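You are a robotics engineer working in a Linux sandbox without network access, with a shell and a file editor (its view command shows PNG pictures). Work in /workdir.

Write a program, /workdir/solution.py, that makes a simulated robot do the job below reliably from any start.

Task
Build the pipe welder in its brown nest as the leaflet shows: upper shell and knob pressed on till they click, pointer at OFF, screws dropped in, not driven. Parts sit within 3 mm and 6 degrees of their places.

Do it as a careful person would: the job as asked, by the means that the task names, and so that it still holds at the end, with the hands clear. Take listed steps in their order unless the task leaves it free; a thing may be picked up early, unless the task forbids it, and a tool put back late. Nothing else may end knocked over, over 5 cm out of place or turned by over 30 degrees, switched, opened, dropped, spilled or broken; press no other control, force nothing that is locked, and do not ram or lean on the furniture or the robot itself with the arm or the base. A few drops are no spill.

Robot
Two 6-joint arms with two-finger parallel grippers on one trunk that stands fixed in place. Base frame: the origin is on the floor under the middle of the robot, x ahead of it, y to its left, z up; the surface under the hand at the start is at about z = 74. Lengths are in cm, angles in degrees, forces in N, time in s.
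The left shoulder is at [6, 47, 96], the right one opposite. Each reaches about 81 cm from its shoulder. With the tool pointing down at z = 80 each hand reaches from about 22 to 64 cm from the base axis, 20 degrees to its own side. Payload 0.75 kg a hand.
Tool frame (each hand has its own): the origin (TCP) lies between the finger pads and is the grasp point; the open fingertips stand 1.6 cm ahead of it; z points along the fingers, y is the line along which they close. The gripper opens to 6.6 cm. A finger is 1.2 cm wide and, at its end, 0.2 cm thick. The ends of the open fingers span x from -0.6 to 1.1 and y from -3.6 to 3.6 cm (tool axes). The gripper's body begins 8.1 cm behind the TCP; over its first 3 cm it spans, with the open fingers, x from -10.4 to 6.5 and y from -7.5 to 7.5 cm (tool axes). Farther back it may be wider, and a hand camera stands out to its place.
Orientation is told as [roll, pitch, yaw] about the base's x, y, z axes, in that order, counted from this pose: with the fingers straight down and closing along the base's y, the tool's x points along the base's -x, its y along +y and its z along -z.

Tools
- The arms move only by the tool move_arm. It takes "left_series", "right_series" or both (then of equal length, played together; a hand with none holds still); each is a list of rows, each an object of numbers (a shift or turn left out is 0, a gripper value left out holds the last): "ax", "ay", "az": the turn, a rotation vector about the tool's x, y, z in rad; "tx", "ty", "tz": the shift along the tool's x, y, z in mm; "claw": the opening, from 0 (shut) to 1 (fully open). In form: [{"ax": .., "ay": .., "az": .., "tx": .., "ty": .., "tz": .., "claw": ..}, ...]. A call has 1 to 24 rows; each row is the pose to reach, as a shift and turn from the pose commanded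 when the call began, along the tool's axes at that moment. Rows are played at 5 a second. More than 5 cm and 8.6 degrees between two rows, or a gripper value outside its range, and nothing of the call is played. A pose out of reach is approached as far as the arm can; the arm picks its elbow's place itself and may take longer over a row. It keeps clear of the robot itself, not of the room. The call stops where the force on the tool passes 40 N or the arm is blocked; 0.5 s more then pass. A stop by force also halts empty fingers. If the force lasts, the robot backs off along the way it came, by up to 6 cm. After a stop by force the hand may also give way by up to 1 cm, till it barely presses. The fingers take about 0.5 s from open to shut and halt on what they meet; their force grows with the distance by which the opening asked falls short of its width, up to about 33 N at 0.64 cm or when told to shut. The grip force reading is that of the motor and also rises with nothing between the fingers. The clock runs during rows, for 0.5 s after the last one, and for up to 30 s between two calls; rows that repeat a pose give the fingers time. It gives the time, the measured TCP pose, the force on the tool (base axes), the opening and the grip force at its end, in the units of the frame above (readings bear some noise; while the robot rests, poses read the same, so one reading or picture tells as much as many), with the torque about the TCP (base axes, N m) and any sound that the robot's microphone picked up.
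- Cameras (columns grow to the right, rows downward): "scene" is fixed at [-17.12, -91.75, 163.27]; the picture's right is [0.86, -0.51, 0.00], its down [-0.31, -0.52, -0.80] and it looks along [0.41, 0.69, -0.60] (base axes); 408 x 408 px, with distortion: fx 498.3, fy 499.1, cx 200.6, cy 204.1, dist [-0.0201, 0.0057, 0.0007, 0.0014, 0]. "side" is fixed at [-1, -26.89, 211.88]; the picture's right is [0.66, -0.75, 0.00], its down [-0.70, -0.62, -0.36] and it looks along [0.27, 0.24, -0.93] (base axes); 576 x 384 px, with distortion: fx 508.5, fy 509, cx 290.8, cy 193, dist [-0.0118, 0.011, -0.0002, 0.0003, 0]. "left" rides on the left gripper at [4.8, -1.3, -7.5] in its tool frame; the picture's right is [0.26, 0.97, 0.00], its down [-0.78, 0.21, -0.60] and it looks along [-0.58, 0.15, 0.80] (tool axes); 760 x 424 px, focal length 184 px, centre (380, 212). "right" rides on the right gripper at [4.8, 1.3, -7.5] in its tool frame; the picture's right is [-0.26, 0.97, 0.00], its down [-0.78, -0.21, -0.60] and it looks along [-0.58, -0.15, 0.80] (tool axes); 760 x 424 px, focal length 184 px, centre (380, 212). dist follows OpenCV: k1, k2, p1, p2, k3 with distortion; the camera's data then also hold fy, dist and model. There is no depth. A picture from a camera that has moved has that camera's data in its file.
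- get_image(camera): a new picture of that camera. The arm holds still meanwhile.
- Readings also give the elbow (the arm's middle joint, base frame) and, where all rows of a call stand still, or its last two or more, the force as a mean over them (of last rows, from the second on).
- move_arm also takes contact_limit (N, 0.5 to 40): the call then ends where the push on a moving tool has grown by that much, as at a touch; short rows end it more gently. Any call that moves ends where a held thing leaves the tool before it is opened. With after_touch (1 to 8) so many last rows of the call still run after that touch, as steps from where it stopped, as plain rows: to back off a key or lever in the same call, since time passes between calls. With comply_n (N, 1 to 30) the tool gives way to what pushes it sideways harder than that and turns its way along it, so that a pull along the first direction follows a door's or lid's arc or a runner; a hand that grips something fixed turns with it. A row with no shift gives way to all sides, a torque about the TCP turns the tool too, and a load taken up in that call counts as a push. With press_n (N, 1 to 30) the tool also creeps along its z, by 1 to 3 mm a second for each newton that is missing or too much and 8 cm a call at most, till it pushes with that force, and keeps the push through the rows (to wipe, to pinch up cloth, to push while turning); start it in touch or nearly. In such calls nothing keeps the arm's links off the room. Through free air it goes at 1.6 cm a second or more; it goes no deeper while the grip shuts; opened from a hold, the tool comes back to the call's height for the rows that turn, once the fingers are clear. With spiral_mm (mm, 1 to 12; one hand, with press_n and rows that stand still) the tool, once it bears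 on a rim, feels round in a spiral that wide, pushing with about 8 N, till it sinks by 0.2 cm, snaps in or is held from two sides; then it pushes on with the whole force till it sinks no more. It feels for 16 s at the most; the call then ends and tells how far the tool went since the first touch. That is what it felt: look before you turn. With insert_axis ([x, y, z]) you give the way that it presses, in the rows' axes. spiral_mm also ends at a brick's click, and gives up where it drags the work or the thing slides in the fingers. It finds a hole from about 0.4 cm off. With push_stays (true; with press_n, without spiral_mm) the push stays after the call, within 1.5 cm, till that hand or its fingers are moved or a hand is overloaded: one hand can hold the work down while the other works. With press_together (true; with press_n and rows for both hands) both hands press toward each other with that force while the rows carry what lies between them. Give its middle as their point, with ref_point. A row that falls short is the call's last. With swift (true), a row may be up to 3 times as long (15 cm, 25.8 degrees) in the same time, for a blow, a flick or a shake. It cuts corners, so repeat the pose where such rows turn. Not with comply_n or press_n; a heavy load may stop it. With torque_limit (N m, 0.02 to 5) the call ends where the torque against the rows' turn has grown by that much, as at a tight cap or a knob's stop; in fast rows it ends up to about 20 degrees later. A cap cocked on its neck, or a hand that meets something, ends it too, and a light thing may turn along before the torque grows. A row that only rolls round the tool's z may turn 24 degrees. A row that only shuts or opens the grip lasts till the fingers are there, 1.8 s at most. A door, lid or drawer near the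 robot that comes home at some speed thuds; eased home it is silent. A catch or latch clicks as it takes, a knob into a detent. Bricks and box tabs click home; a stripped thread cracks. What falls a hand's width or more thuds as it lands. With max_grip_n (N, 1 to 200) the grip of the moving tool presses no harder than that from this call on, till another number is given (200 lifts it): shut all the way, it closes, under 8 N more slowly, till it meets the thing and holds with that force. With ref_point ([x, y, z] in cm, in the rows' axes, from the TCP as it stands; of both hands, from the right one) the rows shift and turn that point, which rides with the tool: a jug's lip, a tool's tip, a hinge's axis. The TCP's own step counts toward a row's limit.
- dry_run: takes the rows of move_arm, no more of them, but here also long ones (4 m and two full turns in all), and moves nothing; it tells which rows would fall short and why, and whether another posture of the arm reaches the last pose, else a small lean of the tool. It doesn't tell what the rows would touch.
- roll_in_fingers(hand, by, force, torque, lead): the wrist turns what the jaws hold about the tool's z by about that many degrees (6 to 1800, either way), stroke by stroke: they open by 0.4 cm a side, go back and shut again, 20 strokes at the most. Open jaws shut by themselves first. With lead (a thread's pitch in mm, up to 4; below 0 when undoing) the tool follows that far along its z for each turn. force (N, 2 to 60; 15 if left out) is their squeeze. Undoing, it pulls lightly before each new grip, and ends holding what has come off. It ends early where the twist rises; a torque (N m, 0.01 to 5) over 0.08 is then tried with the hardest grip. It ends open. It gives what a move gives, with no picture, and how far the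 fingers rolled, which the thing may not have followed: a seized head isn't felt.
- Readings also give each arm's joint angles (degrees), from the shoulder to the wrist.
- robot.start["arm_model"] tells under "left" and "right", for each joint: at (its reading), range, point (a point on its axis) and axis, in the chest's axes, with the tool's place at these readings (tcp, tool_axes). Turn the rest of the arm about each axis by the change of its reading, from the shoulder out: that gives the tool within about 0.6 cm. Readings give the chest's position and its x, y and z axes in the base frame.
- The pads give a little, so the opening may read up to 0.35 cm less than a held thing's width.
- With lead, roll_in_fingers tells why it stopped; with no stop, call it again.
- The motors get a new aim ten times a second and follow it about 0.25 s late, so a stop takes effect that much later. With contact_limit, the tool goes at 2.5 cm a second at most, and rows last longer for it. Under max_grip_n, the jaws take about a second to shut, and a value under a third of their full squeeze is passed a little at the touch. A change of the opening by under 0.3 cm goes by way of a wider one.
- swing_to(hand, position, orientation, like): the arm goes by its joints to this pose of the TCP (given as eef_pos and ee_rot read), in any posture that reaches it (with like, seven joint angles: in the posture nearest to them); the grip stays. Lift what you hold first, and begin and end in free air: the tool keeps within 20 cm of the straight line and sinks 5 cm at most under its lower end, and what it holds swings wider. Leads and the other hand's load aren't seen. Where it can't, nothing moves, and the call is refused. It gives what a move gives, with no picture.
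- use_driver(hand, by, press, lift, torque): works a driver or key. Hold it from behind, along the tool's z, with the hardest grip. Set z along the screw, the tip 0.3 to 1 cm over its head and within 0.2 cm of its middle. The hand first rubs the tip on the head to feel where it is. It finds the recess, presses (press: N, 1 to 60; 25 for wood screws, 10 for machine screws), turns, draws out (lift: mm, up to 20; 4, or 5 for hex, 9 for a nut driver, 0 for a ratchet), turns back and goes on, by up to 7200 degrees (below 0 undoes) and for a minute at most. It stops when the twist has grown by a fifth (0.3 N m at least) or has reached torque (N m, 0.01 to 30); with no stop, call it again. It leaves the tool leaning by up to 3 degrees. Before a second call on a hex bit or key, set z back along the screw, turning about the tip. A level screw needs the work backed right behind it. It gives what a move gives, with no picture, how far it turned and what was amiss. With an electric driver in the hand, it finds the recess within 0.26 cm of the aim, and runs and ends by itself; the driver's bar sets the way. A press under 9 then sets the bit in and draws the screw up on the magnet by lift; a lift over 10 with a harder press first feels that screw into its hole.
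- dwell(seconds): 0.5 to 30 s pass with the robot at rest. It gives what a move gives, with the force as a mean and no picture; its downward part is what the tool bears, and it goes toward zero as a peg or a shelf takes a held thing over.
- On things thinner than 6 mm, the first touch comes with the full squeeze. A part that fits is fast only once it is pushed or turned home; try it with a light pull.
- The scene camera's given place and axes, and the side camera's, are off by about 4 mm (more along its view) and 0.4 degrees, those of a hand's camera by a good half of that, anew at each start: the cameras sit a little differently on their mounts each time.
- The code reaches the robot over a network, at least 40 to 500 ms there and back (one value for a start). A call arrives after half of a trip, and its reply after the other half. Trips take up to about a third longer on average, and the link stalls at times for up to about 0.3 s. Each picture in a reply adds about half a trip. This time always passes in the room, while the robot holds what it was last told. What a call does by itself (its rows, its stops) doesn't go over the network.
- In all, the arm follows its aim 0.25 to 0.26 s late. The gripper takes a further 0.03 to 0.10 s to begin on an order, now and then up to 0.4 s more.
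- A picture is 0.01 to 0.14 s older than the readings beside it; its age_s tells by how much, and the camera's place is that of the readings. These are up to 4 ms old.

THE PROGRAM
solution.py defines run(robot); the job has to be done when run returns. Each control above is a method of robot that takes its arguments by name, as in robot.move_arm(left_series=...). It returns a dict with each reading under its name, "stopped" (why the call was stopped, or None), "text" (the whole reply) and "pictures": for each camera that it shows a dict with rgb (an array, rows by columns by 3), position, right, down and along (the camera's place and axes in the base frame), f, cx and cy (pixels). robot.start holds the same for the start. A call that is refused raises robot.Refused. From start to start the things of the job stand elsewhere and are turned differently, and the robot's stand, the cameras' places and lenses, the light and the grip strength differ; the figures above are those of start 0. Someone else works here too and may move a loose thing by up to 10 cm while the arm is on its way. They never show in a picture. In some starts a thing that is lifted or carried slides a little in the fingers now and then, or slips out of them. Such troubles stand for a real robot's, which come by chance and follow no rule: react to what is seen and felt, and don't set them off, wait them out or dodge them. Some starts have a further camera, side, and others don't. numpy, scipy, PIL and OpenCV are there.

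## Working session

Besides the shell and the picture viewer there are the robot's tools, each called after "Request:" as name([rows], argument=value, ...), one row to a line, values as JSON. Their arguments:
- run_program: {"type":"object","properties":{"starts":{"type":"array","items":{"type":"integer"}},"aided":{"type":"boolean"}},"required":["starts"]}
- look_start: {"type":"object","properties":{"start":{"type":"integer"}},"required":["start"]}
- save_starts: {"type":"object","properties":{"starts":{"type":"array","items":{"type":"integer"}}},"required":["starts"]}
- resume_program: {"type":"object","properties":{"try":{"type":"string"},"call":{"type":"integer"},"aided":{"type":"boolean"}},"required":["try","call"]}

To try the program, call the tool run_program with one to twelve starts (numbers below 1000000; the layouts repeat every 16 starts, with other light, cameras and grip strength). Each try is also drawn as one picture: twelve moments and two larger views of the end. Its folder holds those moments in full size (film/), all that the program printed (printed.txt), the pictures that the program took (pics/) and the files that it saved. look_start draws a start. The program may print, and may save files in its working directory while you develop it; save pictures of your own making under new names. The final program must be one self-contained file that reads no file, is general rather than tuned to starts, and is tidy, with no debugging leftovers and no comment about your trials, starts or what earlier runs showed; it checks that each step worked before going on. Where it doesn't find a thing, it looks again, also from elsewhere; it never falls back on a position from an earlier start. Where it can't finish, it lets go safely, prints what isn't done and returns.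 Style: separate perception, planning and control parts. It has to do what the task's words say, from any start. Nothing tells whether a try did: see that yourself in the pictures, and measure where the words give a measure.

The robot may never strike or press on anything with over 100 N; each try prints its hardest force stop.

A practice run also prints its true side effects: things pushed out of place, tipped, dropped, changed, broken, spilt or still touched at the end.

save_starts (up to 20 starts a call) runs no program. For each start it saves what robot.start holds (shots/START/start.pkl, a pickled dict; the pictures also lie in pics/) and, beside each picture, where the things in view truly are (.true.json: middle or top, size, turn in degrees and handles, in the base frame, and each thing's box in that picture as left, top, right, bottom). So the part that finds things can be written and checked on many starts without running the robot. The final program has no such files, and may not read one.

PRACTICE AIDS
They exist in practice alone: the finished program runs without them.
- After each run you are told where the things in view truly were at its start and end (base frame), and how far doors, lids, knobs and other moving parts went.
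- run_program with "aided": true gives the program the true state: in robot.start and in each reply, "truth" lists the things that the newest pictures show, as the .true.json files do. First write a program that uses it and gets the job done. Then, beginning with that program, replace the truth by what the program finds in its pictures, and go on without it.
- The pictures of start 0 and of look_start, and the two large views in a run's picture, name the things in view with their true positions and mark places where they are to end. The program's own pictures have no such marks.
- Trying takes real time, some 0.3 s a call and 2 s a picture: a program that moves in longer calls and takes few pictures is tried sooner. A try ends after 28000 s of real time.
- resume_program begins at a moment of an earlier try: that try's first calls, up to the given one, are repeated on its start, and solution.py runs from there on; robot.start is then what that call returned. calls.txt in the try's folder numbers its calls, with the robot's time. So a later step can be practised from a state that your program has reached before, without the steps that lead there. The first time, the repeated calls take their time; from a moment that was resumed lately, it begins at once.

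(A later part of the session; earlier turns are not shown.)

```bash
cd /workdir; cat src/a_geometry.py src/b_shapes.py
```

```text
"""Assembles the pipe welder in its nest, following the leaflet's thirteen steps.

Lengths are in cm and angles in degrees. Poses are 4 x 4 matrices. The file has five parts:
geometry, the shapes of the things, perception, arm control, and planning with the job itself.
"""
import itertools

import cv2
import numpy as np
from scipy.optimize import linear_sum_assignment, linprog
from scipy.spatial.transform import Rotation

cv2.setNumThreads(1)

# ======================================================================================
# Geometry
# ======================================================================================

UP = np.array([0.0, 0.0, 1.0])


def pose(position=(0, 0, 0), rotation=None):
    matrix = np.eye(4)
    matrix[:3, 3] = position
    if rotation is not None:
        matrix[:3, :3] = rotation
    return matrix


def spin(vector):
    """The rotation matrix of a rotation vector in radians."""
    return cv2.Rodrigues(np.asarray(vector, float))[0]


def spin_vector(rotation):
    """The rotation vector, in radians, of a rotation matrix."""
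    return Rotation.from_matrix(rotation[:3, :3]).as_rotvec()


def turn(axis, degrees):
    """The pose that turns about the axis 'x', 'y' or 'z', or about a given direction."""
    direction = np.eye(3)["xyz".index(axis)] if isinstance(axis, str) else unit(axis)
    return pose(rotation=spin(direction * np.radians(degrees)))


def flat_pose(x, y, z, yaw=0.0):
    return pose((x, y, z)) @ turn("z", yaw)


def inverse(matrix):
    rotation = matrix[:3, :3].T
    return pose(-rotation @ matrix[:3, 3], rotation)


def apply(matrix, points):
    return np.asarray(points, float) @ matrix[:3, :3].T + matrix[:3, 3]


def unit(vectors):
    vectors = np.asarray(vectors, float)
    return vectors / np.maximum(np.linalg.norm(vectors, axis=-1, keepdims=True), 1e-12)


def length(vector):
    return float(np.linalg.norm(vector))


def nearest_rotation(matrix):
    left, _, right = np.linalg.svd(matrix)
    return left @ right


def angle_between(first, second):
    """The angle of the turn from one pose to another."""
    cosine = (np.trace(first[:3, :3].T @ second[:3, :3]) - 1) / 2
    return float(np.degrees(np.arccos(np.clip(cosine, -1, 1))))


def yaw_of(matrix):
    return float(np.degrees(np.arctan2(matrix[1, 0] - matrix[0, 1], matrix[0, 0] + matrix[1, 1])))


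def lean_of(matrix):
    """The angle between a pose's z axis and the vertical."""
    return float(np.degrees(np.arccos(np.clip(matrix[2, 2], -1, 1))))


def wrap(degrees, period=360.0):
    return (degrees + period / 2) % period - period / 2


def nudged(matrix, step):
    """A pose shifted by step[:3] and turned about its own origin by step[3:] (outer axes)."""
    return pose(matrix[:3, 3] + step[:3], spin(step[3:]) @ matrix[:3, :3])


def difference(first, second):
    """The step that nudges the first pose into the second."""
    return np.r_[second[:3, 3] - first[:3, 3], spin_vector(second[:3, :3] @ first[:3, :3].T)]


def shifted(matrix, shift):
    return pose(matrix[:3, 3] + shift, matrix[:3, :3])


def blend(first, second, share):
    return nudged(first, difference(first, second) * share)


def circle(x, y, radius, count=16):
    angles = np.arange(count) * 2 * np.pi / count
    return np.c_[x + radius * np.cos(angles), y + radius * np.sin(angles)]


def rectangle(x0, x1, y0, y1, corner=0.0):
    if not corner:
        return np.array([[x0, y0], [x1, y0], [x1, y1], [x0, y1]], float)
    centres = rectangle(x0 + corner, x1 - corner, y0 + corner, y1 - corner)
    angles = np.radians(180 + 90 * np.arange(4)[:, None] + np.linspace(0, 90, 4))
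    return (centres[:, None] + corner * np.stack([np.cos(angles), np.sin(angles)], -1)).reshape(-1, 2)


def cross2(a, b):
    return a[..., 0] * b[..., 1] - a[..., 1] * b[..., 0]


def inset(outline, distance):
    """A counter-clockwise outline moved inward by a distance."""
    ahead = unit(np.roll(outline, -1, 0) - outline)[:, ::-1] * [-1, 1]
    behind = np.roll(ahead, 1, 0)
    return outline + distance * (ahead + behind) / (1 + np.sum(ahead * behind, 1))[:, None]


def convex_pieces(outline):
    """Splits a counter-clockwise outline into triangles and convex quadrilaterals (as indices)."""
    left = list(range(len(outline)))
    pieces = []
    while len(left) > 2:
        for size, first in itertools.product((4, 3), range(len(left))):
            ear = [left[(first + k) % len(left)] for k in range(min(size, len(left)))]
            corners = outline[ear]
            sides = np.roll(corners, -1, 0) - corners
            others = outline[[k for k in left if k not in ear]]
            if (cross2(sides, np.roll(sides, -1, 0)) > -1e-9).all() and \
                    not (cross2(sides, others[:, None] - corners) > -1e-9).all(1).any():
                break
        pieces.append(ear + ear[-1:] * (4 - len(ear)))
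        left = [k for k in left if k not in ear[1:-1]]
    return pieces


class Solid:
    """Coloured flat faces, and the lines on them that may show as edges in a picture."""

    def __init__(self, faces, colours, lines):
        self.faces = np.asarray(faces, float).reshape(-1, 4, 3)
        self.colours = np.broadcast_to(np.asarray(colours, float), (len(self.faces), 3))
        self.lines = np.asarray(lines, float).reshape(-1, 2, 3)
        self.normals = unit(np.cross(self.faces[:, 2] - self.faces[:, 0], self.faces[:, 3] - self.faces[:, 1]))

    def __add__(self, other):
        return join([self, other])

    def moved(self, matrix):
        return Solid(apply(matrix, self.faces), self.colours, apply(matrix, self.lines))

    def at(self, x=0.0, y=0.0, z=0.0):
        return self.moved(pose((x, y, z)))

    def corners(self):
        return self.faces.reshape(-1, 3)

    def main_colours(self):
        """The colours that take up much of the faces."""
        areas = np.linalg.norm(np.cross(*(self.faces[:, 2:] - self.faces[:, :2]).swapaxes(0, 1)), axis=1)
        return [colour for colour in sorted(set(map(tuple, self.colours)))
                if areas[(self.colours == colour).all(1)].sum() > 0.025 * areas.sum()]

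    def skin(self, spacing):
        """Points all over the faces, about one for each cube of a given size."""
        points = []
        for face in self.faces:
            u, v = (np.linspace(0, 1, int(2 * length(face[k] - face[0]) / spacing) + 2) for k in (1, 3))
            u, v = u[:, None, None], v[:, None]
            points.append(((face[0] * (1 - u) + face[1] * u) * (1 - v) + (face[3] * (1 - u) + face[2] * u) * v).reshape(-1, 3))
        points = np.concatenate([self.corners()] + points)
        return points[np.unique(np.rint(points / spacing), axis=0, return_index=True)[1]]


def join(solids):
    return Solid(np.concatenate([s.faces for s in solids]), np.concatenate([s.colours for s in solids]),
                 np.concatenate([s.lines for s in solids]))


def loft(layers, colour, caps=True):
    """The solid through a stack of (outline, height) layers, listed from its foot up its outside."""
    rings = np.array([np.c_[outline, np.broadcast_to(z, len(outline))] for outline, z in layers])
    ahead = np.roll(rings, -1, 1)
    faces = [np.stack([rings[:-1], ahead[:-1], ahead[1:], rings[1:]], 2).reshape(-1, 4, 3)]
    lines = [np.stack([rings, ahead], 2).reshape(-1, 2, 3), np.stack([rings[:-1], rings[1:]], 2).reshape(-1, 2, 3)]
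    if caps:
        pieces = np.array(convex_pieces(rings[-1, :, :2]))
        faces += [rings[-1][pieces], rings[0][pieces[:, ::-1]]]
    return Solid(np.concatenate(faces), colour, np.concatenate(lines))


def prism(outline, z0, z1, colour):
    return loft([(outline, z0), (outline, z1)], colour)


def block(x0, x1, y0, y1, z0, z1, colour, corner=0.0):
    return prism(rectangle(x0, x1, y0, y1, corner), z0, z1, colour)


def lathe(profile, colour, count=16):
    """The round solid with a profile of (radius, height) points."""
    return loft([(circle(0, 0, radius, count), z) for radius, z in profile], colour)


def fence(outer, inner, z0, z1, colour):
    return loft([(outer, z0), (outer, z1), (inner, z1), (inner, z0)], colour, caps=False)


def decal(outline, z, colour):
    ring = np.c_[outline, np.full(len(outline), z + 0.004)]
    return Solid(ring[np.array(convex_pieces(outline))], colour, np.stack([ring, np.roll(ring, -1, 0)], 1))
# ======================================================================================
# Shapes: the fingers, the work station and the parts
# ======================================================================================

BLACK, DARK, WHITE, GREY = (35, 35, 37), (46, 46, 47), (245, 244, 240), (185, 186, 184)
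BROWN, BENCH, STEEL = (142, 99, 79), (140, 160, 144), (195, 195, 195)
YELLOW, RED, GREEN = (248, 208, 35), (185, 65, 66), (65, 155, 90)
ORANGE, BLUE, BRASS = (230, 148, 70), (82, 122, 195), (192, 165, 92)

TIP_Z = 1.6
TIP_X = 0.35
FINGER_SIDE = np.array([
    (-0.13, 1.585, 0.2), (-2.66, -5.35, 2.3), (-2.6, -7.05, 2.73), (1.87, -7.05, 2.73), (1.92, -5.92, 2.69),
    (2.384, -5.675, 2.69), (2.663, -5.291, 2.69), (2.73, -4.82, 2.69), (2.567, -4.374, 2.69), (2.15, -3.93, 2.6),
    (1.86, -3.53, 2.48), (0.84, 1.605, 0.2)])


def fingers(gap):
    """Both fingers in the tool's frame. They taper, so that their tips stand closest together."""
    side, outer = FINGER_SIDE[:, :2], gap / 2 + FINGER_SIDE[:, 2]
    inner = gap / 2 + 0.102 * (TIP_Z - side[:, 1])
    pair = loft([(side, -outer), (side, -inner)], BLACK) + loft([(side, inner), (side, outer)], BLACK)
    return pair.moved(turn("x", 90))


BENCH_Z = 74.0
NEST = (-17.5, 17.5, -7.5, 7.5, 1.0)
RACK = (-10.5, 10.5, 11.7, 15.32, 0.4)
TRAY = (21.0, 40.0, 0.5, 17.52, 0.6)
REST = (-40.0, -21.0, 0.5, 7.52, 0.6)
PINS = [(3.41, 5.97), (9.81, 4.95), (11.01, 0.51), (5.98, -3.2), (0.76, -3.2), (3.5, -5.92)]


def plate(bounds, colour, screw_colour):
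    x0, x1, y0, y1, top = bounds
    edge = rectangle(x0, x1, y0, y1)
    layers = [(0.14, 0), (0.042, 0.042), (0, 0.14), (0, top - 0.14), (0.042, top - 0.042), (0.14, top)]
    heads = [decal(circle(x, y, 0.4, 10), top + 0.05, screw_colour)
             for x in (x0 + 0.8, x1 - 0.8) for y in (y0 + 0.8, y1 - 0.8)]
    return join([loft([(inset(edge, depth), z) for depth, z in layers], colour)] + heads)


def station_shape():
    """The fixed plates. Their frame lies on the bench under the nest: x along it, y toward the rack."""
    pin = lathe([(0.4, 1.0), (0.4, 1.78), (0.23, 2.11)], GREY, 10)
    holder = lathe([(0.6, 0.6), (0.6, 1.5)], (205, 205, 202), 12)
    return join([plate(NEST, BROWN, STEEL), plate(RACK, BROWN, STEEL), plate(REST, BROWN, STEEL),
                 plate(TRAY, (217, 220, 218), (130, 130, 130)),
                 decal(rectangle(-4.52, -0.98, 0.79, 4.83), 1.07, WHITE),
                 block(-12.5, -10.5, 1.61, 4.0, 1.0, 2.05, WHITE), block(-36.7, -34.7, 2.8, 5.2, 0.6, 1.63, WHITE),
                 block(-8.25, 8.25, 12.82, 14.23, 0.4, 1.68, BROWN),
                 block(34.75, 35.25, 12.44, 15.96, 0.6, 1.36, (170, 170, 170))]
                + [pin.at(x, y) for x, y in PINS] + [holder.at(x, 3.5) for x in (23.6, 28.2)])


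STATION = station_shape()
PLATES = join([block(*bounds[:4], 0, bounds[4], colour) for bounds, colour in (
    (NEST, BROWN), (RACK, BROWN), (REST, BROWN), (TRAY, (217, 220, 218)))])
BENCH_TOP = join([decal(rectangle(x0, x1, -19.8, 50), -0.01, colour) for x0, x1, colour in (
    (-70, 43, BENCH), (43, 43.8, (60, 50, 40)), (43.8, 50, (179, 159, 124)))])
LEAFLET_SLOPE = 63.5
LEAFLET = block(-21, 21, 0, 29.7, -0.3, 0, WHITE).moved(turn("x", LEAFLET_SLOPE))
LEAFLET_ROOM = join([block(-21.7, 21.7, 0.48 * z - 0.7, 20, z, z + 1, WHITE) for z in range(28)])

SHELL_EDGE = np.array([(-7.04, 5.55), (-7.04, -4.62), (-6.64, -5.39), (-2.78, -5.51), (-2.65, -0.56), (-2.1, 0.45),
                       (-1.24, 0.98), (6.29, 0.97), (6.94, 1.25), (6.97, 3.66), (5.82, 4.42), (-1.8, 4.55),
                       (-2.64, 5.47)])
NOTCHES = {0: (1, 4.11, 1.51), 8: (1, 1.69, 3.28), 10: (0, 4.15, 2.56)}
SCREW_HOLES = [(-4.735, 4.935), (-5.17, 0.16), (-6.26, -4.875), (-3.362, -4.995), (5.24, 3.445)]
FLOOR = 0.3


def shell_wall(layers, notch_z):
    """A shell's wall through (inset, height) layers; its notches reach from the rim to notch_z."""
    points, notched = [], []
    for number, (start, end) in enumerate(zip(SHELL_EDGE, np.roll(SHELL_EDGE, -1, 0))):
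        points.append(start)
        notched.append([False])
        if number in NOTCHES:
            axis, *marks = NOTCHES[number]
            points += [start + (end - start) * (mark - start[axis]) / (end[axis] - start[axis]) for mark in marks]
            notched += [[False, True], [True, False]]
    repeats, cut = [len(marks) for marks in notched], np.concatenate(notched)
    return loft([(np.repeat(inset(np.array(points), depth), repeats, 0), np.where(cut & rim, notch_z, z))
                 for depth, z, rim in layers], YELLOW, caps=False)


def lower_shell_shape():
    top, hole = 1.89, (70, 45, 15)
    wall = shell_wall([(0.83, 0, False), (0.25, 0.25, False), (0, 0.83, False), (0, top, True), (0.24, top, True),
                       (0.24, 0.83, False), (0.42, 0.42, False), (0.83, FLOOR, False)], 1.2)
    boss = lathe([(0.365, FLOOR), (0.365, 1.86)], YELLOW, 12) + decal(circle(0, 0, 0.085, 6), 1.86, hole)
    sockets = [join([lathe([(0.485, FLOOR), (0.485, 0.79)], YELLOW), decal(circle(0, 0, 0.485), 0.79, colour),
                     decal(circle(0, 0, 0.3, 12), 0.794, YELLOW), decal(circle(0, 0, 0.24, 12), 0.798, hole)]
                    ).at(-3.92, y) for y, colour in ((2.15, RED), (3.48, GREEN))]
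    pockets = [fence(rectangle(*box), inset(rectangle(*box), 0.14), FLOOR, z, YELLOW) for box, z in (
        ((-6.13, -3.78, -3.95, -0.6), 1.09), ((-1.62, 0.34, 1.42, 3.98), 1.0), ((0.62, 1.78, 1.62, 3.78), 1.0))]
    ribs = [block(2.46, 4.24, 3.34, 3.64, FLOOR, 1.2, YELLOW), block(5.84, 6.14, 1.6, 3.39, FLOOR, 1.2, YELLOW)]
    post = prism(np.array([(-0.395, -1.84), (0.395, -1.84), (0.395, -1.1), (0.14, -1.1), (0.14, -1.63),
                           (-0.14, -1.63), (-0.14, -1.1), (-0.395, -1.1)]), FLOOR, 1.49, YELLOW)
    posts = [post.moved(flat_pose(-5.98, 2.81, 0, yaw)) for yaw in (0, 180)]
    return join([wall, decal(inset(SHELL_EDGE, 0.83), FLOOR - 0.004, YELLOW)] + sockets + pockets + ribs + posts
                + [boss.at(x, y) for x, y in SCREW_HOLES])


def upper_shell_shape():
    top, radius, hole = 1.91, 0.79, (60, 35, 12)
    rounding = [(inset(SHELL_EDGE, radius * (1 - np.cos(angle))), top - radius * (1 - np.sin(angle)))
                for angle in np.radians([0, 30, 60, 90])]
    return join([shell_wall([(0, 0, True), (0, top - radius, False)], 0.62), loft(rounding, YELLOW, caps=False),
                 decal(inset(SHELL_EDGE, radius), top - 0.004, YELLOW),
                 decal(rectangle(-0.72, 3.86, 1.05, 2.63), top + 0.01, (95, 93, 90)),
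                 decal(circle(-4.955, -2.78, 0.37, 12), top, hole)]
                + [decal(circle(*SCREW_HOLES[number], 0.185, 10), top, hole) for number in (1, 4)]
                + [lathe([(0.362, 1.2), (0.362, top + 0.01)], YELLOW, 12).at(*SCREW_HOLES[number])
                   for number in (0, 2, 3)])


def heater_shape():
    half = [(1.6, 2.59), (-3.22, 2.59), (-8.0, 1.29), (-8.49, 0.69)]
    flange = prism(rectangle(-3.48, -0.05, -2.68, 2.68, 0.44), 6.48, 7.53, DARK).moved(turn("y", 90))
    return join([prism(np.array(half + [(x, -y) for x, y in half[::-1]]), 1.0, 2.56, STEEL), flange,
                 block(1.6, 6.48, -2.69, 2.69, 0, 3.48, (115, 142, 162)),
                 block(7.17, 7.84, -1.59, 1.59, 3.36, 3.51, STEEL),
                 block(7.53, 8.28, -1.2, 1.2, 1.1, 2.6, DARK), block(8.28, 8.53, -1.66, 1.66, 0.6, 2.99, DARK)]
                + [decal(circle(x, 0, 0.453, 12), 2.56, (65, 68, 67)) for x in (-7.31, -4.11, -0.72)]
                + [decal(rectangle(x - 0.076, x + 0.076, -1.48, 1.48), 3.48, (65, 85, 100)) for x in (4.1, 5.1, 6.1)])


def thermostat_shape():
    return join([block(-0.99, 0.99, -1.48, 1.48, 0, 0.26, STEEL), block(-0.95, 0.95, -1.43, 0.25, 0.26, 1.45, STEEL),
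                 lathe([(0.3, 1.45), (0.3, 4.03), (0.2, 4.2)], BRASS, 12).at(0, -0.49),
                 lathe([(0.51, 0.26), (0.51, 1.39)], WHITE, 12).at(0, 0.915)]
                + [block(-0.92, 0.92, 0.66, 1.17, z - 0.04, z, (195, 140, 102)) for z in (0.68, 1.08)])


def necked_shape(back):
    """The body, neck and flange that the rocker switch and the mains inlet share."""
    return join([block(0, 0.85, -0.94, 0.94, 0, 1.29, DARK), block(0.85, 1.25, -0.757, 0.757, 0, 1.29, DARK),
                 block(1.25, 1.48, -1.036, 1.036, 0, 1.5, DARK)]).at(back)


def inlet_shape():
    rings = [decal(circle(-0.7, y, radius, 12), 0.75 + 0.004 * layer, colour).moved(turn("y", 90))
             for y in (-0.404, 0.404)
             for layer, (radius, colour) in enumerate([(0.358, (130, 130, 130)), (0.248, DARK), (0.117, BRASS)])]
    return join([necked_shape(-0.73)] + rings)


def indicator_shape(colour):
    return lathe([(0.12, 0), (0.21, 0.17), (0.21, 0.55), (0.333, 0.55), (0.333, 0.73), (0.21, 0.73), (0.21, 2.72),
                  (0.12, 2.89)], colour, 12)


SHAPES = {
    "lower shell": lower_shell_shape(),
    "red indicator": indicator_shape(RED),
    "green indicator": indicator_shape(GREEN),
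    "lamp keeper": join([block(-0.6, 0.6, -1.3, 1.3, 0, 1.19, DARK, 0.21)]
                        + [decal(circle(0, y, 0.267, 12), 1.19, (18, 18, 18)) for y in (-0.67, 0.67)]),
    "mica shield": block(-0.094, 0.094, -1.58, 1.58, 0, 2.79, (198, 182, 140)),
    "dial thermostat": thermostat_shape(),
    "shaft bush": fence(circle(0, 0, 0.7, 20), circle(0, 0, 0.335, 20), 0, 1.19, ORANGE),
    "terminal block": join([block(-0.786, 0.786, -1.09, 1.09, 0, 1.98, WHITE)]
                           + [decal(circle(x, y, 0.234, 10), 1.98, BRASS) for x in (-0.4, 0.4) for y in (-0.55, 0.55)]),
    "blue capacitor": block(-0.38, 0.38, -0.88, 0.88, 0, 1.96, BLUE)
    + decal(rectangle(-0.2, 0.2, -0.61, 0.61), 1.96, (62, 92, 162)),
    "rocker switch": necked_shape(-0.9) + block(0.58, 0.92, -0.74, 0.74, 0.05, 1.24, RED),
    "mains inlet": inlet_shape(),
    "heater unit": heater_shape(),
    "upper shell": upper_shell_shape(),
    "pointer knob": join([lathe([(1.3, 0), (1.3, 0.86), (1.22, 1.0)], DARK, 24),
                          block(-1.125, 1.125, -0.282, 0.282, 1.0, 1.6, DARK),
                          decal(rectangle(0.22, 1.1, -0.108, 0.108), 1.6, WHITE)]),
    "screw": lathe([(0.15, 0), (0.15, 2.5), (0.275, 2.5), (0.275, 2.62), (0.17, 2.72)], STEEL, 10),
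}


class Kind:
    """What the leaflet says of a part, and how it can be held.

    seat: its place in the lower shell's frame. entry: the height over the seat at which it begins to go in.
    turns: how many turns about its axis look alike. grips: the fingertips' middle, the direction in which
    they close (a yaw) and the width between them. spare: grips that serve only to set it down elsewhere.
    depth: how far the fingertips reach past a grip's point.
    home: its stand in the station's frame, if it has one. nose: the point that has to find the way in.
    slant: how far a part without a chamfer is tipped, so that one edge goes in first.
    drop: how far over its seat it may be let go. buttons: the points at which it is pressed till it clicks.
    """

    def __init__(self, shape, seat, entry, turns, grips, spare=(), home=None, nose=(0, 0, 0), slant=0.0, drop=0.0,
                 buttons=(), depth=0.0):
        self.shape, self.seat, self.entry, self.turns = SHAPES[shape], flat_pose(*seat), entry, turns
        self.grips, self.spare, self.slant, self.drop, self.buttons = grips, list(spare), slant, drop, buttons
        self.depth = depth
        self.home, self.nose = None if home is None else flat_pose(*home), np.array(nose, float)
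        self.low, self.high = self.shape.corners().min(0), self.shape.corners().max(0)
        self.middle = (self.low + self.high) / 2
        self.radius = length(self.high - self.low) / 2
        self.footprint = 0.6 * np.sort(self.high - self.low)[1:].prod()
        self.big, self.screw = self.radius > 4, shape == "screw"
        self.skin = self.shape.skin(0.5 if self.big else 0.2)
        self.colours = self.shape.main_colours()

    def alike(self):
        return [turn("z", 360 * k / self.turns) for k in range(self.turns)]

    def sides(self):
        """The ways in which the part can lie, upright first, each with how many turns then look alike."""
        if self.big:
            return [(pose(), 1)]
        yaws = {1: (0, 90, 180, 270), 2: (0, 90)}.get(self.turns, (0,))
        return ([(pose(), self.turns)] + [(turn("x", 90) @ turn("z", yaw), 1) for yaw in yaws]
                + [(turn("x", 180), self.turns)])


ROUND = 24
SHELL_IN_NEST = flat_pose(8.245, 0.0, 1.04)
STEM_GRIP = [((0, 0, 1.95), 0, 0.42)]
KINDS = {
    "lower shell": Kind("lower shell", (0, 0, 0), 0.9, 1,
                        [((-0.2, 2.74, 1.0), 90, 3.55), ((-4.86, -1.6, 1.0), 0, 4.37)]),
    "red indicator": Kind("red indicator", (-3.92, 2.15, 0), 0.79, ROUND, STEM_GRIP, home=(28.2, 3.5, 0.8), drop=0.2),
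    "green indicator": Kind("green indicator", (-3.92, 3.48, 0), 0.79, ROUND, STEM_GRIP, home=(23.6, 3.5, 0.8), drop=0.2),
    "lamp keeper": Kind("lamp keeper", (-3.92, 2.815, 0.83), 2.0, 2, [((0, 0, 0.45), 0, 1.2)],
                        [((0, 0, 0.5), 90, 2.6)], drop=0.4),
    "mica shield": Kind("mica shield", (-5.98, 2.81, FLOOR), 1.12, 2, [((0, 0, 1.9), 0, 0.19)],
                        [((0, 0, 1.6), 90, 3.16)], home=(34.95, 14.2, 0.6), slant=2.5, drop=0.1),
    "dial thermostat": Kind("dial thermostat", (-4.955, -2.275, FLOOR), 0.76, 1, [((0, -0.5, 0.95), 0, 1.9)],
                            [((0, -0.49, 2.6), yaw, 0.6) for yaw in range(0, 180, 30)], slant=2.5),
    "shaft bush": Kind("shaft bush", (-4.955, -2.765, 1.8), 2.65, ROUND, [((0, 0, 0.45), 0, 1.4)], drop=1.2),
    "terminal block": Kind("terminal block", (-0.64, 2.7, FLOOR), 0.65, 2,
                           [((0, 0, 1.05), 0, 1.58), ((0, 0, 1.5), 90, 2.18)], slant=3),
    "blue capacitor": Kind("blue capacitor", (1.2, 2.7, FLOOR), 0.67, 2,
                           [((0, 0, 1.3), 90, 1.76), ((0, 0, 1.45), 0, 0.76)], slant=4),
    "rocker switch": Kind("rocker switch", (3.42, 4.22, 1.2, 90), 0.66, 1,
                          [((-0.45, 0, 0.8), 90, 1.88), ((-0.15, 0, 0.8), 0, 1.82)]),
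    "mains inlet": Kind("mains inlet", (6.5, 2.485, 1.2), 0.66, 1,
                        [((0.01, 0, 0.6), 0, 1.48), ((-0.3, 0, 0.8), 90, 1.88)]),
    "heater unit": Kind("heater unit", (-15.0, 2.81, 0.03), 1.26, 1, [((2.6, 0, 1.7), 90, 5.38)], nose=(8.4, 0, 0.6)),
    "upper shell": Kind("upper shell", (0, 0, 1.89), 1.0, 1,
                        [((-0.3, 2.74, 0.45), 90, 3.55), ((-4.86, -1.6, 0.45), 0, 4.37)], nose=(-2.5, 0.5, 0), drop=0.15,
                        buttons=[(-3.3, 1.8, 1.91), (0.5, 3.2, 1.91), (-4.9, -1.0, 1.91), (-5.2, 3.0, 1.91)]),
    "pointer knob": Kind("pointer knob", (-4.955, -2.775, 3.85), 0.65, 1, [((0, 0, 1.1), 90, 0.56)]
                         + [((0, 0, 0.35), yaw, 2.6) for yaw in (0, 45, 90, 135)], buttons=[(0, 0, 1.6)]),
}
KINDS.update({"screw %d" % (number + 1): Kind("screw", hole + (1.86,), 1.95, ROUND, [((0, 0, 2.56), 0, 0.55)],
                                              home=(3.5 * (number - 2), 13.52, 0.4), drop=0.5, depth=0.55)
              for number, hole in enumerate(SCREW_HOLES)})
```

```bash
cd /workdir; cat src/c_vision.py src/d_scene.py src/da_station.py
```

```text
# ======================================================================================
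# Perception: pictures, and fitting shapes to them
# ======================================================================================


class View:
    """A picture and the pose of its camera (x to the right, y down, z along the view)."""

    def __init__(self, picture, camera=None):
        self.rgb = picture["rgb"]
        self.focal = np.array([picture["f"], picture.get("fy", picture["f"])], float)
        self.centre = np.array([picture["cx"], picture["cy"]], float) - PIXEL_ORIGIN
        axes = nearest_rotation(np.array([picture["right"], picture["down"], picture["along"]]).T)
        self.camera = pose(picture["position"], axes) if camera is None else camera
        self.size = np.array(self.rgb.shape[1::-1])
        self.hidden = np.zeros(self.rgb.shape[:2], np.uint8)
        self.gain = np.ones(3)
        self._smooth = None

    @property
    def eye(self):
        return self.camera[:3, 3]

    def local(self, points):
        return (np.asarray(points, float) - self.eye) @ self.camera[:3, :3]

    def project(self, points):
        local = self.local(points)
        return local[..., :2] / np.maximum(local[..., 2:], 0.3) * self.focal + self.centre

    def pixels(self):
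        return np.stack(np.meshgrid(*map(np.arange, self.size)), -1)

    def rays(self, pixels):
        """Directions through pixels, scaled to unit depth."""
        flat = (np.asarray(pixels, float) - self.centre) / self.focal
        return flat @ self.camera[:3, :2].T + self.camera[:3, 2]

    def mask(self, solid, margin):
        """The pixels that a solid takes up, and a margin of pixels round them."""
        mask = np.zeros_like(self.hidden)
        for face in np.clip(self.project(solid.faces), -4000, 4000):
            cv2.fillConvexPoly(mask, np.rint(face * 8).astype(np.int32), 1, cv2.LINE_8, 3)
        return cv2.dilate(mask, np.ones((2 * margin + 1, 2 * margin + 1), np.uint8))

    def cover(self, solid, margin):
        self.hidden = self.hidden | self.mask(solid, margin)

    def on_level(self, pixels, z):
        rays = self.rays(pixels)
        return self.eye + rays * ((z - self.eye[2]) / np.minimum(rays[..., 2], -1e-3))[..., None]

    def usable(self, pixels, margin=2):
        """Which pixels lie in the picture and aren't covered by the fingers."""
        inside = ((pixels >= margin) & (pixels <= self.size - 1 - margin)).all(-1)
        whole = np.clip(np.rint(pixels), 0, self.size - 1).astype(int)
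        return inside & (self.hidden[whole[..., 1], whole[..., 0]] == 0)

    def colours(self, pixels):
        if self._smooth is None:
            self._smooth = cv2.GaussianBlur(self.rgb.astype(np.float32), (0, 0), 0.6)
        flat = pixels.reshape(-1, 2).astype(np.float32)
        padded = np.zeros((-(-max(len(flat), 1) // 256) * 256, 2), np.float32)
        padded[:len(flat)] = flat
        found = cv2.remap(self._smooth, padded.reshape(-1, 256, 2), None, cv2.INTER_LINEAR,
                          borderMode=cv2.BORDER_REPLICATE)
        return found.reshape(-1, 3)[:len(flat)].reshape(pixels.shape[:-1] + (3,)) / self.gain


PIXEL_ORIGIN = 0.5


def cast(solid, eye, rays):
    """For each ray from the eye, the first face of a solid that it meets (or -1) and how far along."""
    corners = solid.faces - eye
    levels = np.einsum("fk,fk->f", corners[:, 0], solid.normals)
    front = np.flatnonzero(levels < -1e-9)
    faces, depths = np.full(len(rays), -1), np.full(len(rays), np.inf)
    if not len(front) or not len(rays):
        return faces, depths
    corners = corners[front]
    walls = np.cross(np.roll(corners, -1, 1), corners).astype(np.float32)
    rays32 = rays.astype(np.float32)
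    inside = rays32 @ walls[:, 0].T >= 0
    for side in (1, 2, 3):
        inside &= rays32 @ walls[:, side].T >= 0
    ray, face = np.nonzero(inside)
    face = front[face]
    depth = levels[face] / np.minimum(np.einsum("nk,nk->n", rays[ray], solid.normals[face]), -1e-9)
    order = np.argsort(-depth)
    faces[ray[order]], depths[ray[order]] = face[order], depth[order]
    return faces, depths


def shaded(solid, faces):
    """The colours of faces as lit from above."""
    return solid.colours[faces] * (0.55 + 0.45 * solid.normals[faces, 2:])


def sample_lines(view, lines, spacing):
    """Evenly spaced points on the lines in a picture: each one's line, its share of that, and its normal."""
    local = view.local(lines)
    low, high = -view.centre / view.focal, (view.size - view.centre) / view.focal
    margins = np.concatenate([local[..., :2] - low * local[..., 2:], high * local[..., 2:] - local[..., :2],
                              local[..., 2:] - 1.0], 2)
    crossings = margins[:, 0] / (margins[:, 0] - margins[:, 1] + 1e-12)
    shares = np.c_[np.where(margins[:, 0] < 0, crossings, 0).max(1), np.where(margins[:, 1] < 0, crossings, 1).min(1)]
    seen = (shares[:, 1] > shares[:, 0]) & (margins.max(1) > 0).all(1)
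    ends = lines[:, :1] + (lines[:, 1:] - lines[:, :1]) * np.clip(shares, 0, 1)[..., None]
    pixels, depths = view.project(ends), view.local(ends)[..., 2]
    spans = np.linalg.norm(pixels[:, 1] - pixels[:, 0], axis=1) * seen / spacing
    marks = np.r_[0, np.cumsum(spans)]
    stops = np.arange(0.5, marks[-1])
    line = np.searchsorted(marks, stops) - 1
    edge = 0.1 / (1 + spans[line])
    along = np.clip((stops - marks[line]) / spans[line], edge, 1 - edge)
    along = along * depths[line, 0] / (along * depths[line, 0] + (1 - along) * depths[line, 1])
    normals = unit(pixels[line, 1] - pixels[line, 0])[:, ::-1] * [1, -1]
    return line, shares[line, 0] + along * (shares[line, 1] - shares[line, 0]), normals


class Outline:
    """Points on the edges of a solid that show in a view, with the contrast expected across each."""

    def __init__(self, view, solid, place, others=None, spacing=3.0, rim_only=False):
        lines = apply(place, solid.lines)
        line, share, normals = sample_lines(view, lines, spacing)
        points = lines[line, 0] + (lines[line, 1] - lines[line, 0]) * share[:, None]
        pixels = view.project(points)
        keep = view.usable(pixels)
        normals, points, pixels = normals[keep], points[keep], pixels[keep]

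        world = solid.moved(place) if others is None else solid.moved(place) + others
        sides = pixels + np.array([-0.03, 0.03])[:, None, None] * normals
        faces, depths = (a.reshape(2, -1) for a in cast(world, view.eye, view.rays(sides.reshape(-1, 2))))
        depth = view.local(points)[:, 2]
        own = (faces >= 0) & (faces < len(solid.faces)) & (np.abs(depths - depth) < 0.06 + 0.002 * depth)
        depths = np.minimum(depths, 1e3)
        step = np.abs(depths[0] - depths[1]) > 0.12
        crease = np.einsum("nk,nk->n", *world.normals[faces]) < 0.8
        painted = np.abs(world.colours[faces[0]] - world.colours[faces[1]]).max(1) > 1
        keep = own.any(0) & (depths.min(0) > depth - 0.06 - 0.002 * depth) & (step | crease | painted)
        if rim_only:
            keep &= (faces < 0).any(0)
        shades = shaded(world, faces) * np.where(step & ~painted & (depths > depths[::-1]), 0.8, 1.0)[..., None]

        self.points = apply(inverse(place), points[keep])
        self.normals = normals[keep]
        self.shades = shades[:, keep]
        self.open = faces[:, keep] < 0

    def __len__(self):
        return len(self.points)

    def slopes(self, view, place, offsets):
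        """How strongly the picture changes as expected across each point, at offsets along its normal."""
        pixels = view.project(apply(place, self.points))
        along = self.normals[:, ::-1] * [1, -1]
        grid = pixels[:, None] + self.normals[:, None] * np.r_[offsets[0] - 0.5, offsets + 0.5][:, None]
        profile = sum(view.colours(grid + k * along[:, None]) for k in (-1, 0, 1)) / 3
        change = np.diff(profile, axis=1)
        contrast = self.shades[1] - self.shades[0]
        known = ~self.open.any(0) & (np.linalg.norm(contrast, axis=1) > 8)
        directed = np.einsum("nok,nk->no", change, unit(contrast))
        plain = np.linalg.norm(change, axis=2)
        slopes = np.where(known[:, None], np.maximum(directed, 0.3 * plain), plain)
        usable = view.usable(grid, 0)
        return pixels, slopes * (usable[:, 1:] & usable[:, :-1])

    def matches(self, view, place, reach):
        """Up to three edges in the picture near each point: their places along its normal, and strengths."""
        offsets = np.arange(-reach - 1.0, reach + 1.5)
        pixels, slopes = self.slopes(view, place, offsets)
        before, middle, after = slopes[:, :-2], slopes[:, 1:-1], slopes[:, 2:]
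        peaks = np.where((middle >= before) & (middle > after) & (before > 0) & (after > 0), middle, 0)
        finer = offsets[1:-1] + 0.5 * (after - before) / np.maximum(2 * middle - before - after, 1e-6)
        best = np.argsort(-peaks, axis=1)[:, :3]
        strengths = np.take_along_axis(peaks, best, 1)
        places = np.clip(np.take_along_axis(finer, best, 1), -reach - 1, reach + 1)
        return np.einsum("nk,nk->n", pixels, self.normals)[:, None] + places, strengths


def pick_matches(levels, places, strengths, tolerance):
    """For each point, the miss to its likeliest edge and the weight that this deserves."""
    misses = places - levels[:, None]
    worth = strengths ** 2 / (strengths ** 2 + WEAK_EDGE ** 2)
    worth = worth * np.sqrt(strengths / np.maximum(strengths.max(1, keepdims=True), 1e-6))
    weights = worth / (1 + (misses / tolerance) ** 2) ** 2
    best = weights.argmax(1)[:, None]
    return np.take_along_axis(misses, best, 1)[:, 0], np.take_along_axis(weights, best, 1)[:, 0]


WEAK_EDGE = 7.0
EDGE_NOISE = 2.5


def level_gradients(view, points, normals, pivot):
    """How the pixels of points move along their normals when their body is nudged about a pivot."""
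    local = view.local(points)
    scaled = normals * view.focal / local[:, 2:]
    by_shift = np.c_[scaled, -np.einsum("nk,nk->n", scaled, local[:, :2] / local[:, 2:])] @ view.camera[:3, :3].T
    return np.c_[by_shift, np.cross(points - pivot, by_shift)]


def belief(shift, turning, axes=None):
    """The information matrix of a pose known to within a shift and a turn (one value or three each)."""
    spreads = np.r_[np.broadcast_to(shift, 3), np.radians(np.broadcast_to(turning, 3))]
    frame = np.kron(np.eye(2), np.eye(3) if axes is None else axes[:3, :3])
    return frame @ np.diag(spreads ** -2.0) @ frame.T


def carried(information, lever):
    """The information about a nudge, restated for a pivot that lies a lever away from the old one."""
    carry = np.eye(6)
    carry[:3, 3:] = np.cross(np.eye(3), lever)
    return carry.T @ information @ carry


class Fit:
    """A solid's pose as fitted to some views. support is the share of its edges that the pictures bear out."""

    def __init__(self, views, solid, start, prior, others=None, reaches=(5, 3, 2), spacing=3.0, expected=None,
                 rim_only=False):
        expected = start if expected is None else expected
        self.place, self.information, self.support, self.count = start, prior, 0.0, 0
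        for number, reach in enumerate(reaches):
            if number == 0 or reaches[number - 1] > 3:
                self.outlines = [(view, Outline(view, solid, self.place, others, spacing, rim_only)) for view in views]
            seen = [(view, outline) + outline.matches(view, self.place, reach)
                    for view, outline in self.outlines if len(outline) > 5]
            if not seen:
                return
            for tolerance in np.geomspace(reach, max(0.8, reach / 3), 5):
                misses, weights, gradients = map(np.concatenate, zip(*[self._pulls(*item, tolerance) for item in seen]))
                weighted = gradients.T * weights / EDGE_NOISE ** 2
                self.information = weighted @ gradients + prior
                pull = weighted @ misses + prior @ difference(self.place, expected)
                self.place = nudged(self.place, np.linalg.solve(self.information, pull))
        self.weights, self.support, self.count = weights, float(weights.mean()), len(weights)

    def _pulls(self, view, outline, places, strengths, tolerance):
        points = apply(self.place, outline.points)
        levels = np.einsum("nk,nk->n", view.project(points), outline.normals)
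        return pick_matches(levels, places, strengths, tolerance) + (
            level_gradients(view, points, outline.normals, self.place[:3, 3]),)


def slide(view, solid, place, reach, others=None, spacing=4.0):
    """Shifts a pose across the view, by up to reach pixels, to where its edges match the picture best."""
    outline = Outline(view, solid, place, others, spacing)
    if len(outline) < 6:
        return place, 0.0
    span = int(reach * 1.42) + 2
    _, slopes = outline.slopes(view, place, np.arange(-span, span + 0.5))
    worth = slopes ** 2 / (slopes ** 2 + (2 * WEAK_EDGE) ** 2)
    worth = cv2.blur(cv2.dilate(worth.astype(np.float32), np.ones((1, 3))), (3, 1))
    steps = np.arange(-reach, reach + 0.5, 1.5)
    shifts = np.stack(np.meshgrid(steps, steps), -1).reshape(-1, 2)
    columns = np.rint(outline.normals @ shifts.T).astype(int) + span
    scores = np.take_along_axis(worth, columns, 1).mean(0)
    middle = apply(place, outline.points).mean(0)
    pixel = view.project(middle)
    old, new = unit(view.rays(np.array([pixel, pixel + shifts[scores.argmax()]])))
    return shifted(place, (new - old) * length(middle - view.eye)), float(scores.max())


class Relief:
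    """The height and the colour of everything on the bench, on a grid in the station's frame."""

    CELL = 0.1
    CORNER = np.array([-62.0, -32.0])
    SIZE = (1240, 760)

    def __init__(self, station, solids):
        self.station, self.to_station = station, inverse(station)
        solid = join(solids).moved(self.to_station)
        self.tops, self.colours = np.r_[0, solid.faces[..., 2].max(1).clip(0)], np.r_[[(0, 0, 0)], solid.colours]
        self.faces = np.zeros(self.SIZE[::-1], np.uint16)
        cells = np.rint((solid.faces[..., :2] - self.CORNER) / self.CELL * 8).astype(np.int32)
        for face in np.argsort(self.tops[1:]):
            cv2.fillConvexPoly(self.faces, cells[face], int(face + 1), cv2.LINE_8, 3)
        self.heights = self.tops.astype(np.float32)[self.faces]
        self._grown = {}

    def picture(self, view):
        """The colours that a view should show (black where they aren't known), and where it shows side walls."""
        lens = np.array([[view.focal[0], 0, view.centre[0]], [0, view.focal[1], view.centre[1]], [0, 0, 1]])
        seen, levels = np.zeros(view.hidden.shape, np.uint16), np.zeros(view.hidden.shape, np.float32)
        for level in np.arange(0, min(self.tops.max(), 6.0), 0.2):
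            plane = np.c_[self.station[:3, :2] * self.CELL, apply(self.station, np.r_[self.CORNER, level]) - view.eye]
            faces = cv2.warpPerspective(self.faces, lens @ view.camera[:3, :3].T @ plane, tuple(map(int, view.size)),
                                        flags=cv2.INTER_NEAREST)
            hit = (self.tops > level - 0.05)[faces]
            seen[hit], levels[hit] = faces[hit], level
        seen[view.rays(view.pixels())[..., 2] > -0.2] = 0
        return self.colours.astype(np.float32)[seen], self.tops[seen] > levels + 0.18

    def height(self, points, margin):
        """The greatest height within a margin round each point, and the points' own heights."""
        if margin not in self._grown:
            size = 2 * int(round(margin / self.CELL)) + 1
            disc = cv2.getStructuringElement(cv2.MORPH_ELLIPSE if margin < 1 else cv2.MORPH_RECT, (size, size))
            self._grown[margin] = cv2.dilate(self.heights, disc)
        local = apply(self.to_station, points)
        cells = np.clip(np.rint((local[:, :2] - self.CORNER) / self.CELL).astype(int), 0, np.array(self.SIZE) - 1)
        return self._grown[margin][cells[:, 1], cells[:, 0]], local[:, 2]

    def room(self, points, margin):
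        """How far some points could sink before one of them met something."""
        below, own = self.height(points, margin)
        return float((own - below).min())


def settle(kind, place, ground, bias=(0, 0, 0)):
    """The pose in which a part comes to rest on the ground: flat, or tipped over a step.

    bias shifts its centre of weight.
    """
    for step in range(3):
        points, centre = apply(place, kind.skin), apply(place, kind.middle)
        below, own = ground.height(points, 0.0)
        if np.ptp(below) < 0.1 and step == 0:
            return shifted(place, (below - own).max() * UP)
        near = below - own > (below - own).max() - 1.2
        levers = (points[near] - centre - bias)[:, :2]
        limit = 0.1 if kind.big else 0.22
        lift, *slope = linprog([1, 0, 0], -np.c_[np.ones(len(levers)), levers], (own - below)[near],
                               bounds=[(None, None), (-limit, limit), (-limit, limit)]).x
        pivot = centre + bias
        place = pose(pivot + lift * UP, spin([slope[1], -slope[0], 0])) @ pose(-pivot) @ place
        if length(slope) < 0.03:
            break
    return place


class Scene:
    """Where the station and the parts are, as far as that is known."""

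    def __init__(self, station):
        self.station = station
        self.leaflet = station @ flat_pose(-2, 18, 0)
        self.places = {name: station @ kind.home for name, kind in KINDS.items() if kind.home is not None}
        self.seated = []

    def shell(self):
        return self.places["lower shell"] if "lower shell" in self.seated else self.station @ SHELL_IN_NEST

    def seat(self, name):
        return (self.station @ SHELL_IN_NEST if name == "lower shell" else self.shell()) @ KINDS[name].seat

    def seat_part(self, name, place=None):
        """Notes a part as seated. If its place was measured, all that is built moves with it."""
        self.places[name] = self.seat(name)
        self.seated += [] if name in self.seated else [name]
        if place is not None:
            self.places.update({other: place @ inverse(KINDS[name].seat) @ KINDS[other].seat for other in self.seated})

    def loose(self):
        """The parts that lie about, or whose places aren't known."""
        return [name for name, kind in KINDS.items() if name not in self.seated and not self.at_home(name)]

    def at_home(self, name):
        home = KINDS[name].home
        return home is not None and name in self.places and length((self.station @ home - self.places[name])[:3, 3]) < 0.6

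    def middle(self, name):
        return apply(self.places[name], KINDS[name].middle)

    def solids(self, without=(), near=None, radius=12.0):
        return [KINDS[name].shape.moved(place) for name, place in self.places.items() if name not in without
                and (near is None or length(self.middle(name) - near) < radius + KINDS[name].radius)]

    def backdrop(self, without=(), near=None, radius=6.0):
        """What may stand before or behind a part."""
        return join([(BENCH_TOP + STATION).moved(self.station)] + self.solids(without, near, radius))

    def relief(self, without=()):
        return Relief(self.station, [STATION.moved(self.station), LEAFLET_ROOM.moved(self.leaflet)]
                      + self.solids(without))


def find_station(pictures):
    """The station's pose, roughly, from the brown plates in some pictures, and how well they match (0 to 1)."""
    cell, corner = 0.5, np.array([-10.0, -100.0])
    grid = np.stack(np.meshgrid(np.arange(240), np.arange(400)), -1) * cell + corner
    points = np.concatenate([grid, np.full(grid.shape[:2] + (1,), BENCH_Z + 0.8)], 2)
    total, count = 0.0, 1e-3
    for view in map(View, pictures):
        pixels = view.project(points)
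        colours, seen = view.colours(pixels), view.usable(pixels) & (view.local(points)[..., 2] > 1)
        seen &= colours.max(2) > 45
        redness = (colours[..., 0] - colours[..., 1]) / (colours.sum(2) + 20)
        total, count = total + seen * np.clip((redness - 0.09) / 0.05, -1, 1), count + seen
    brown = (total / count).astype(np.float32)
    best = (-1.0, None)
    for yaw in np.arange(-120, -59, 1.5):
        local = apply(turn("z", -yaw), points[:201, :121] - points[100, 60])
        inside, near = (np.any([(local[..., 0] > x0 - rim) & (local[..., 0] < x1 + rim) & (local[..., 1] > y0 - rim)
                                & (local[..., 1] < y1 + rim) for x0, x1, y0, y1, _ in (NEST, RACK, REST)], 0)
                        for rim in (0.0, 3.0))
        pattern = inside / inside.sum() - (near & ~inside) / (near & ~inside).sum()
        _, score, _, (column, row) = cv2.minMaxLoc(cv2.matchTemplate(brown, pattern.astype(np.float32), cv2.TM_CCORR))
        best = max(best, (score / 2, flat_pose(*grid[row + 100, column + 60], BENCH_Z, yaw)), key=lambda item: item[0])
    return best[::-1]


def find_leaflet(views, station):
    """The pose of the leaflet behind the station, from its bright rim in some views."""
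    rim = [((x, 0.3), (x, -0.9)) for x in np.linspace(-19, 19, 12)]
    rim += [((side * 20.6, y), (side * 22.0, y)) for side in (-1, 1) for y in (1, 3, 5, 8)]
    rim = apply(turn("x", LEAFLET_SLOPE), np.concatenate([rim, np.zeros((len(rim), 2, 1))], 2))

    def best(xs, ys, yaws):
        places = np.array([station @ flat_pose(x, y, 0, yaw) for x, y, yaw in itertools.product(xs, ys, yaws)])
        points = np.einsum("pij,nkj->pnki", places[:, :3, :3], rim) + places[:, None, None, :3, 3]
        total, count = 0.0, 1.0
        for view in views:
            pixels = view.project(points)
            seen = (view.usable(pixels) & (view.local(points)[..., 2] > 3)).all(2)
            levels = np.log(view.colours(pixels).min(3) + 20)
            total, count = total + seen * np.clip(4 * (levels[..., 0] - levels[..., 1]), -1, 1), count + seen
        return inverse(station) @ places[(total / count).mean(1).argmax()]

    rough = best(np.arange(-14, 8.1, 1.1), np.arange(17, 30, 0.8), np.arange(-21, 22, 3))
    steps = np.linspace(-1, 1, 7)
    return station @ best(rough[0, 3] + 1.2 * steps, rough[1, 3] + 0.9 * steps, yaw_of(rough) + 3 * steps)
```

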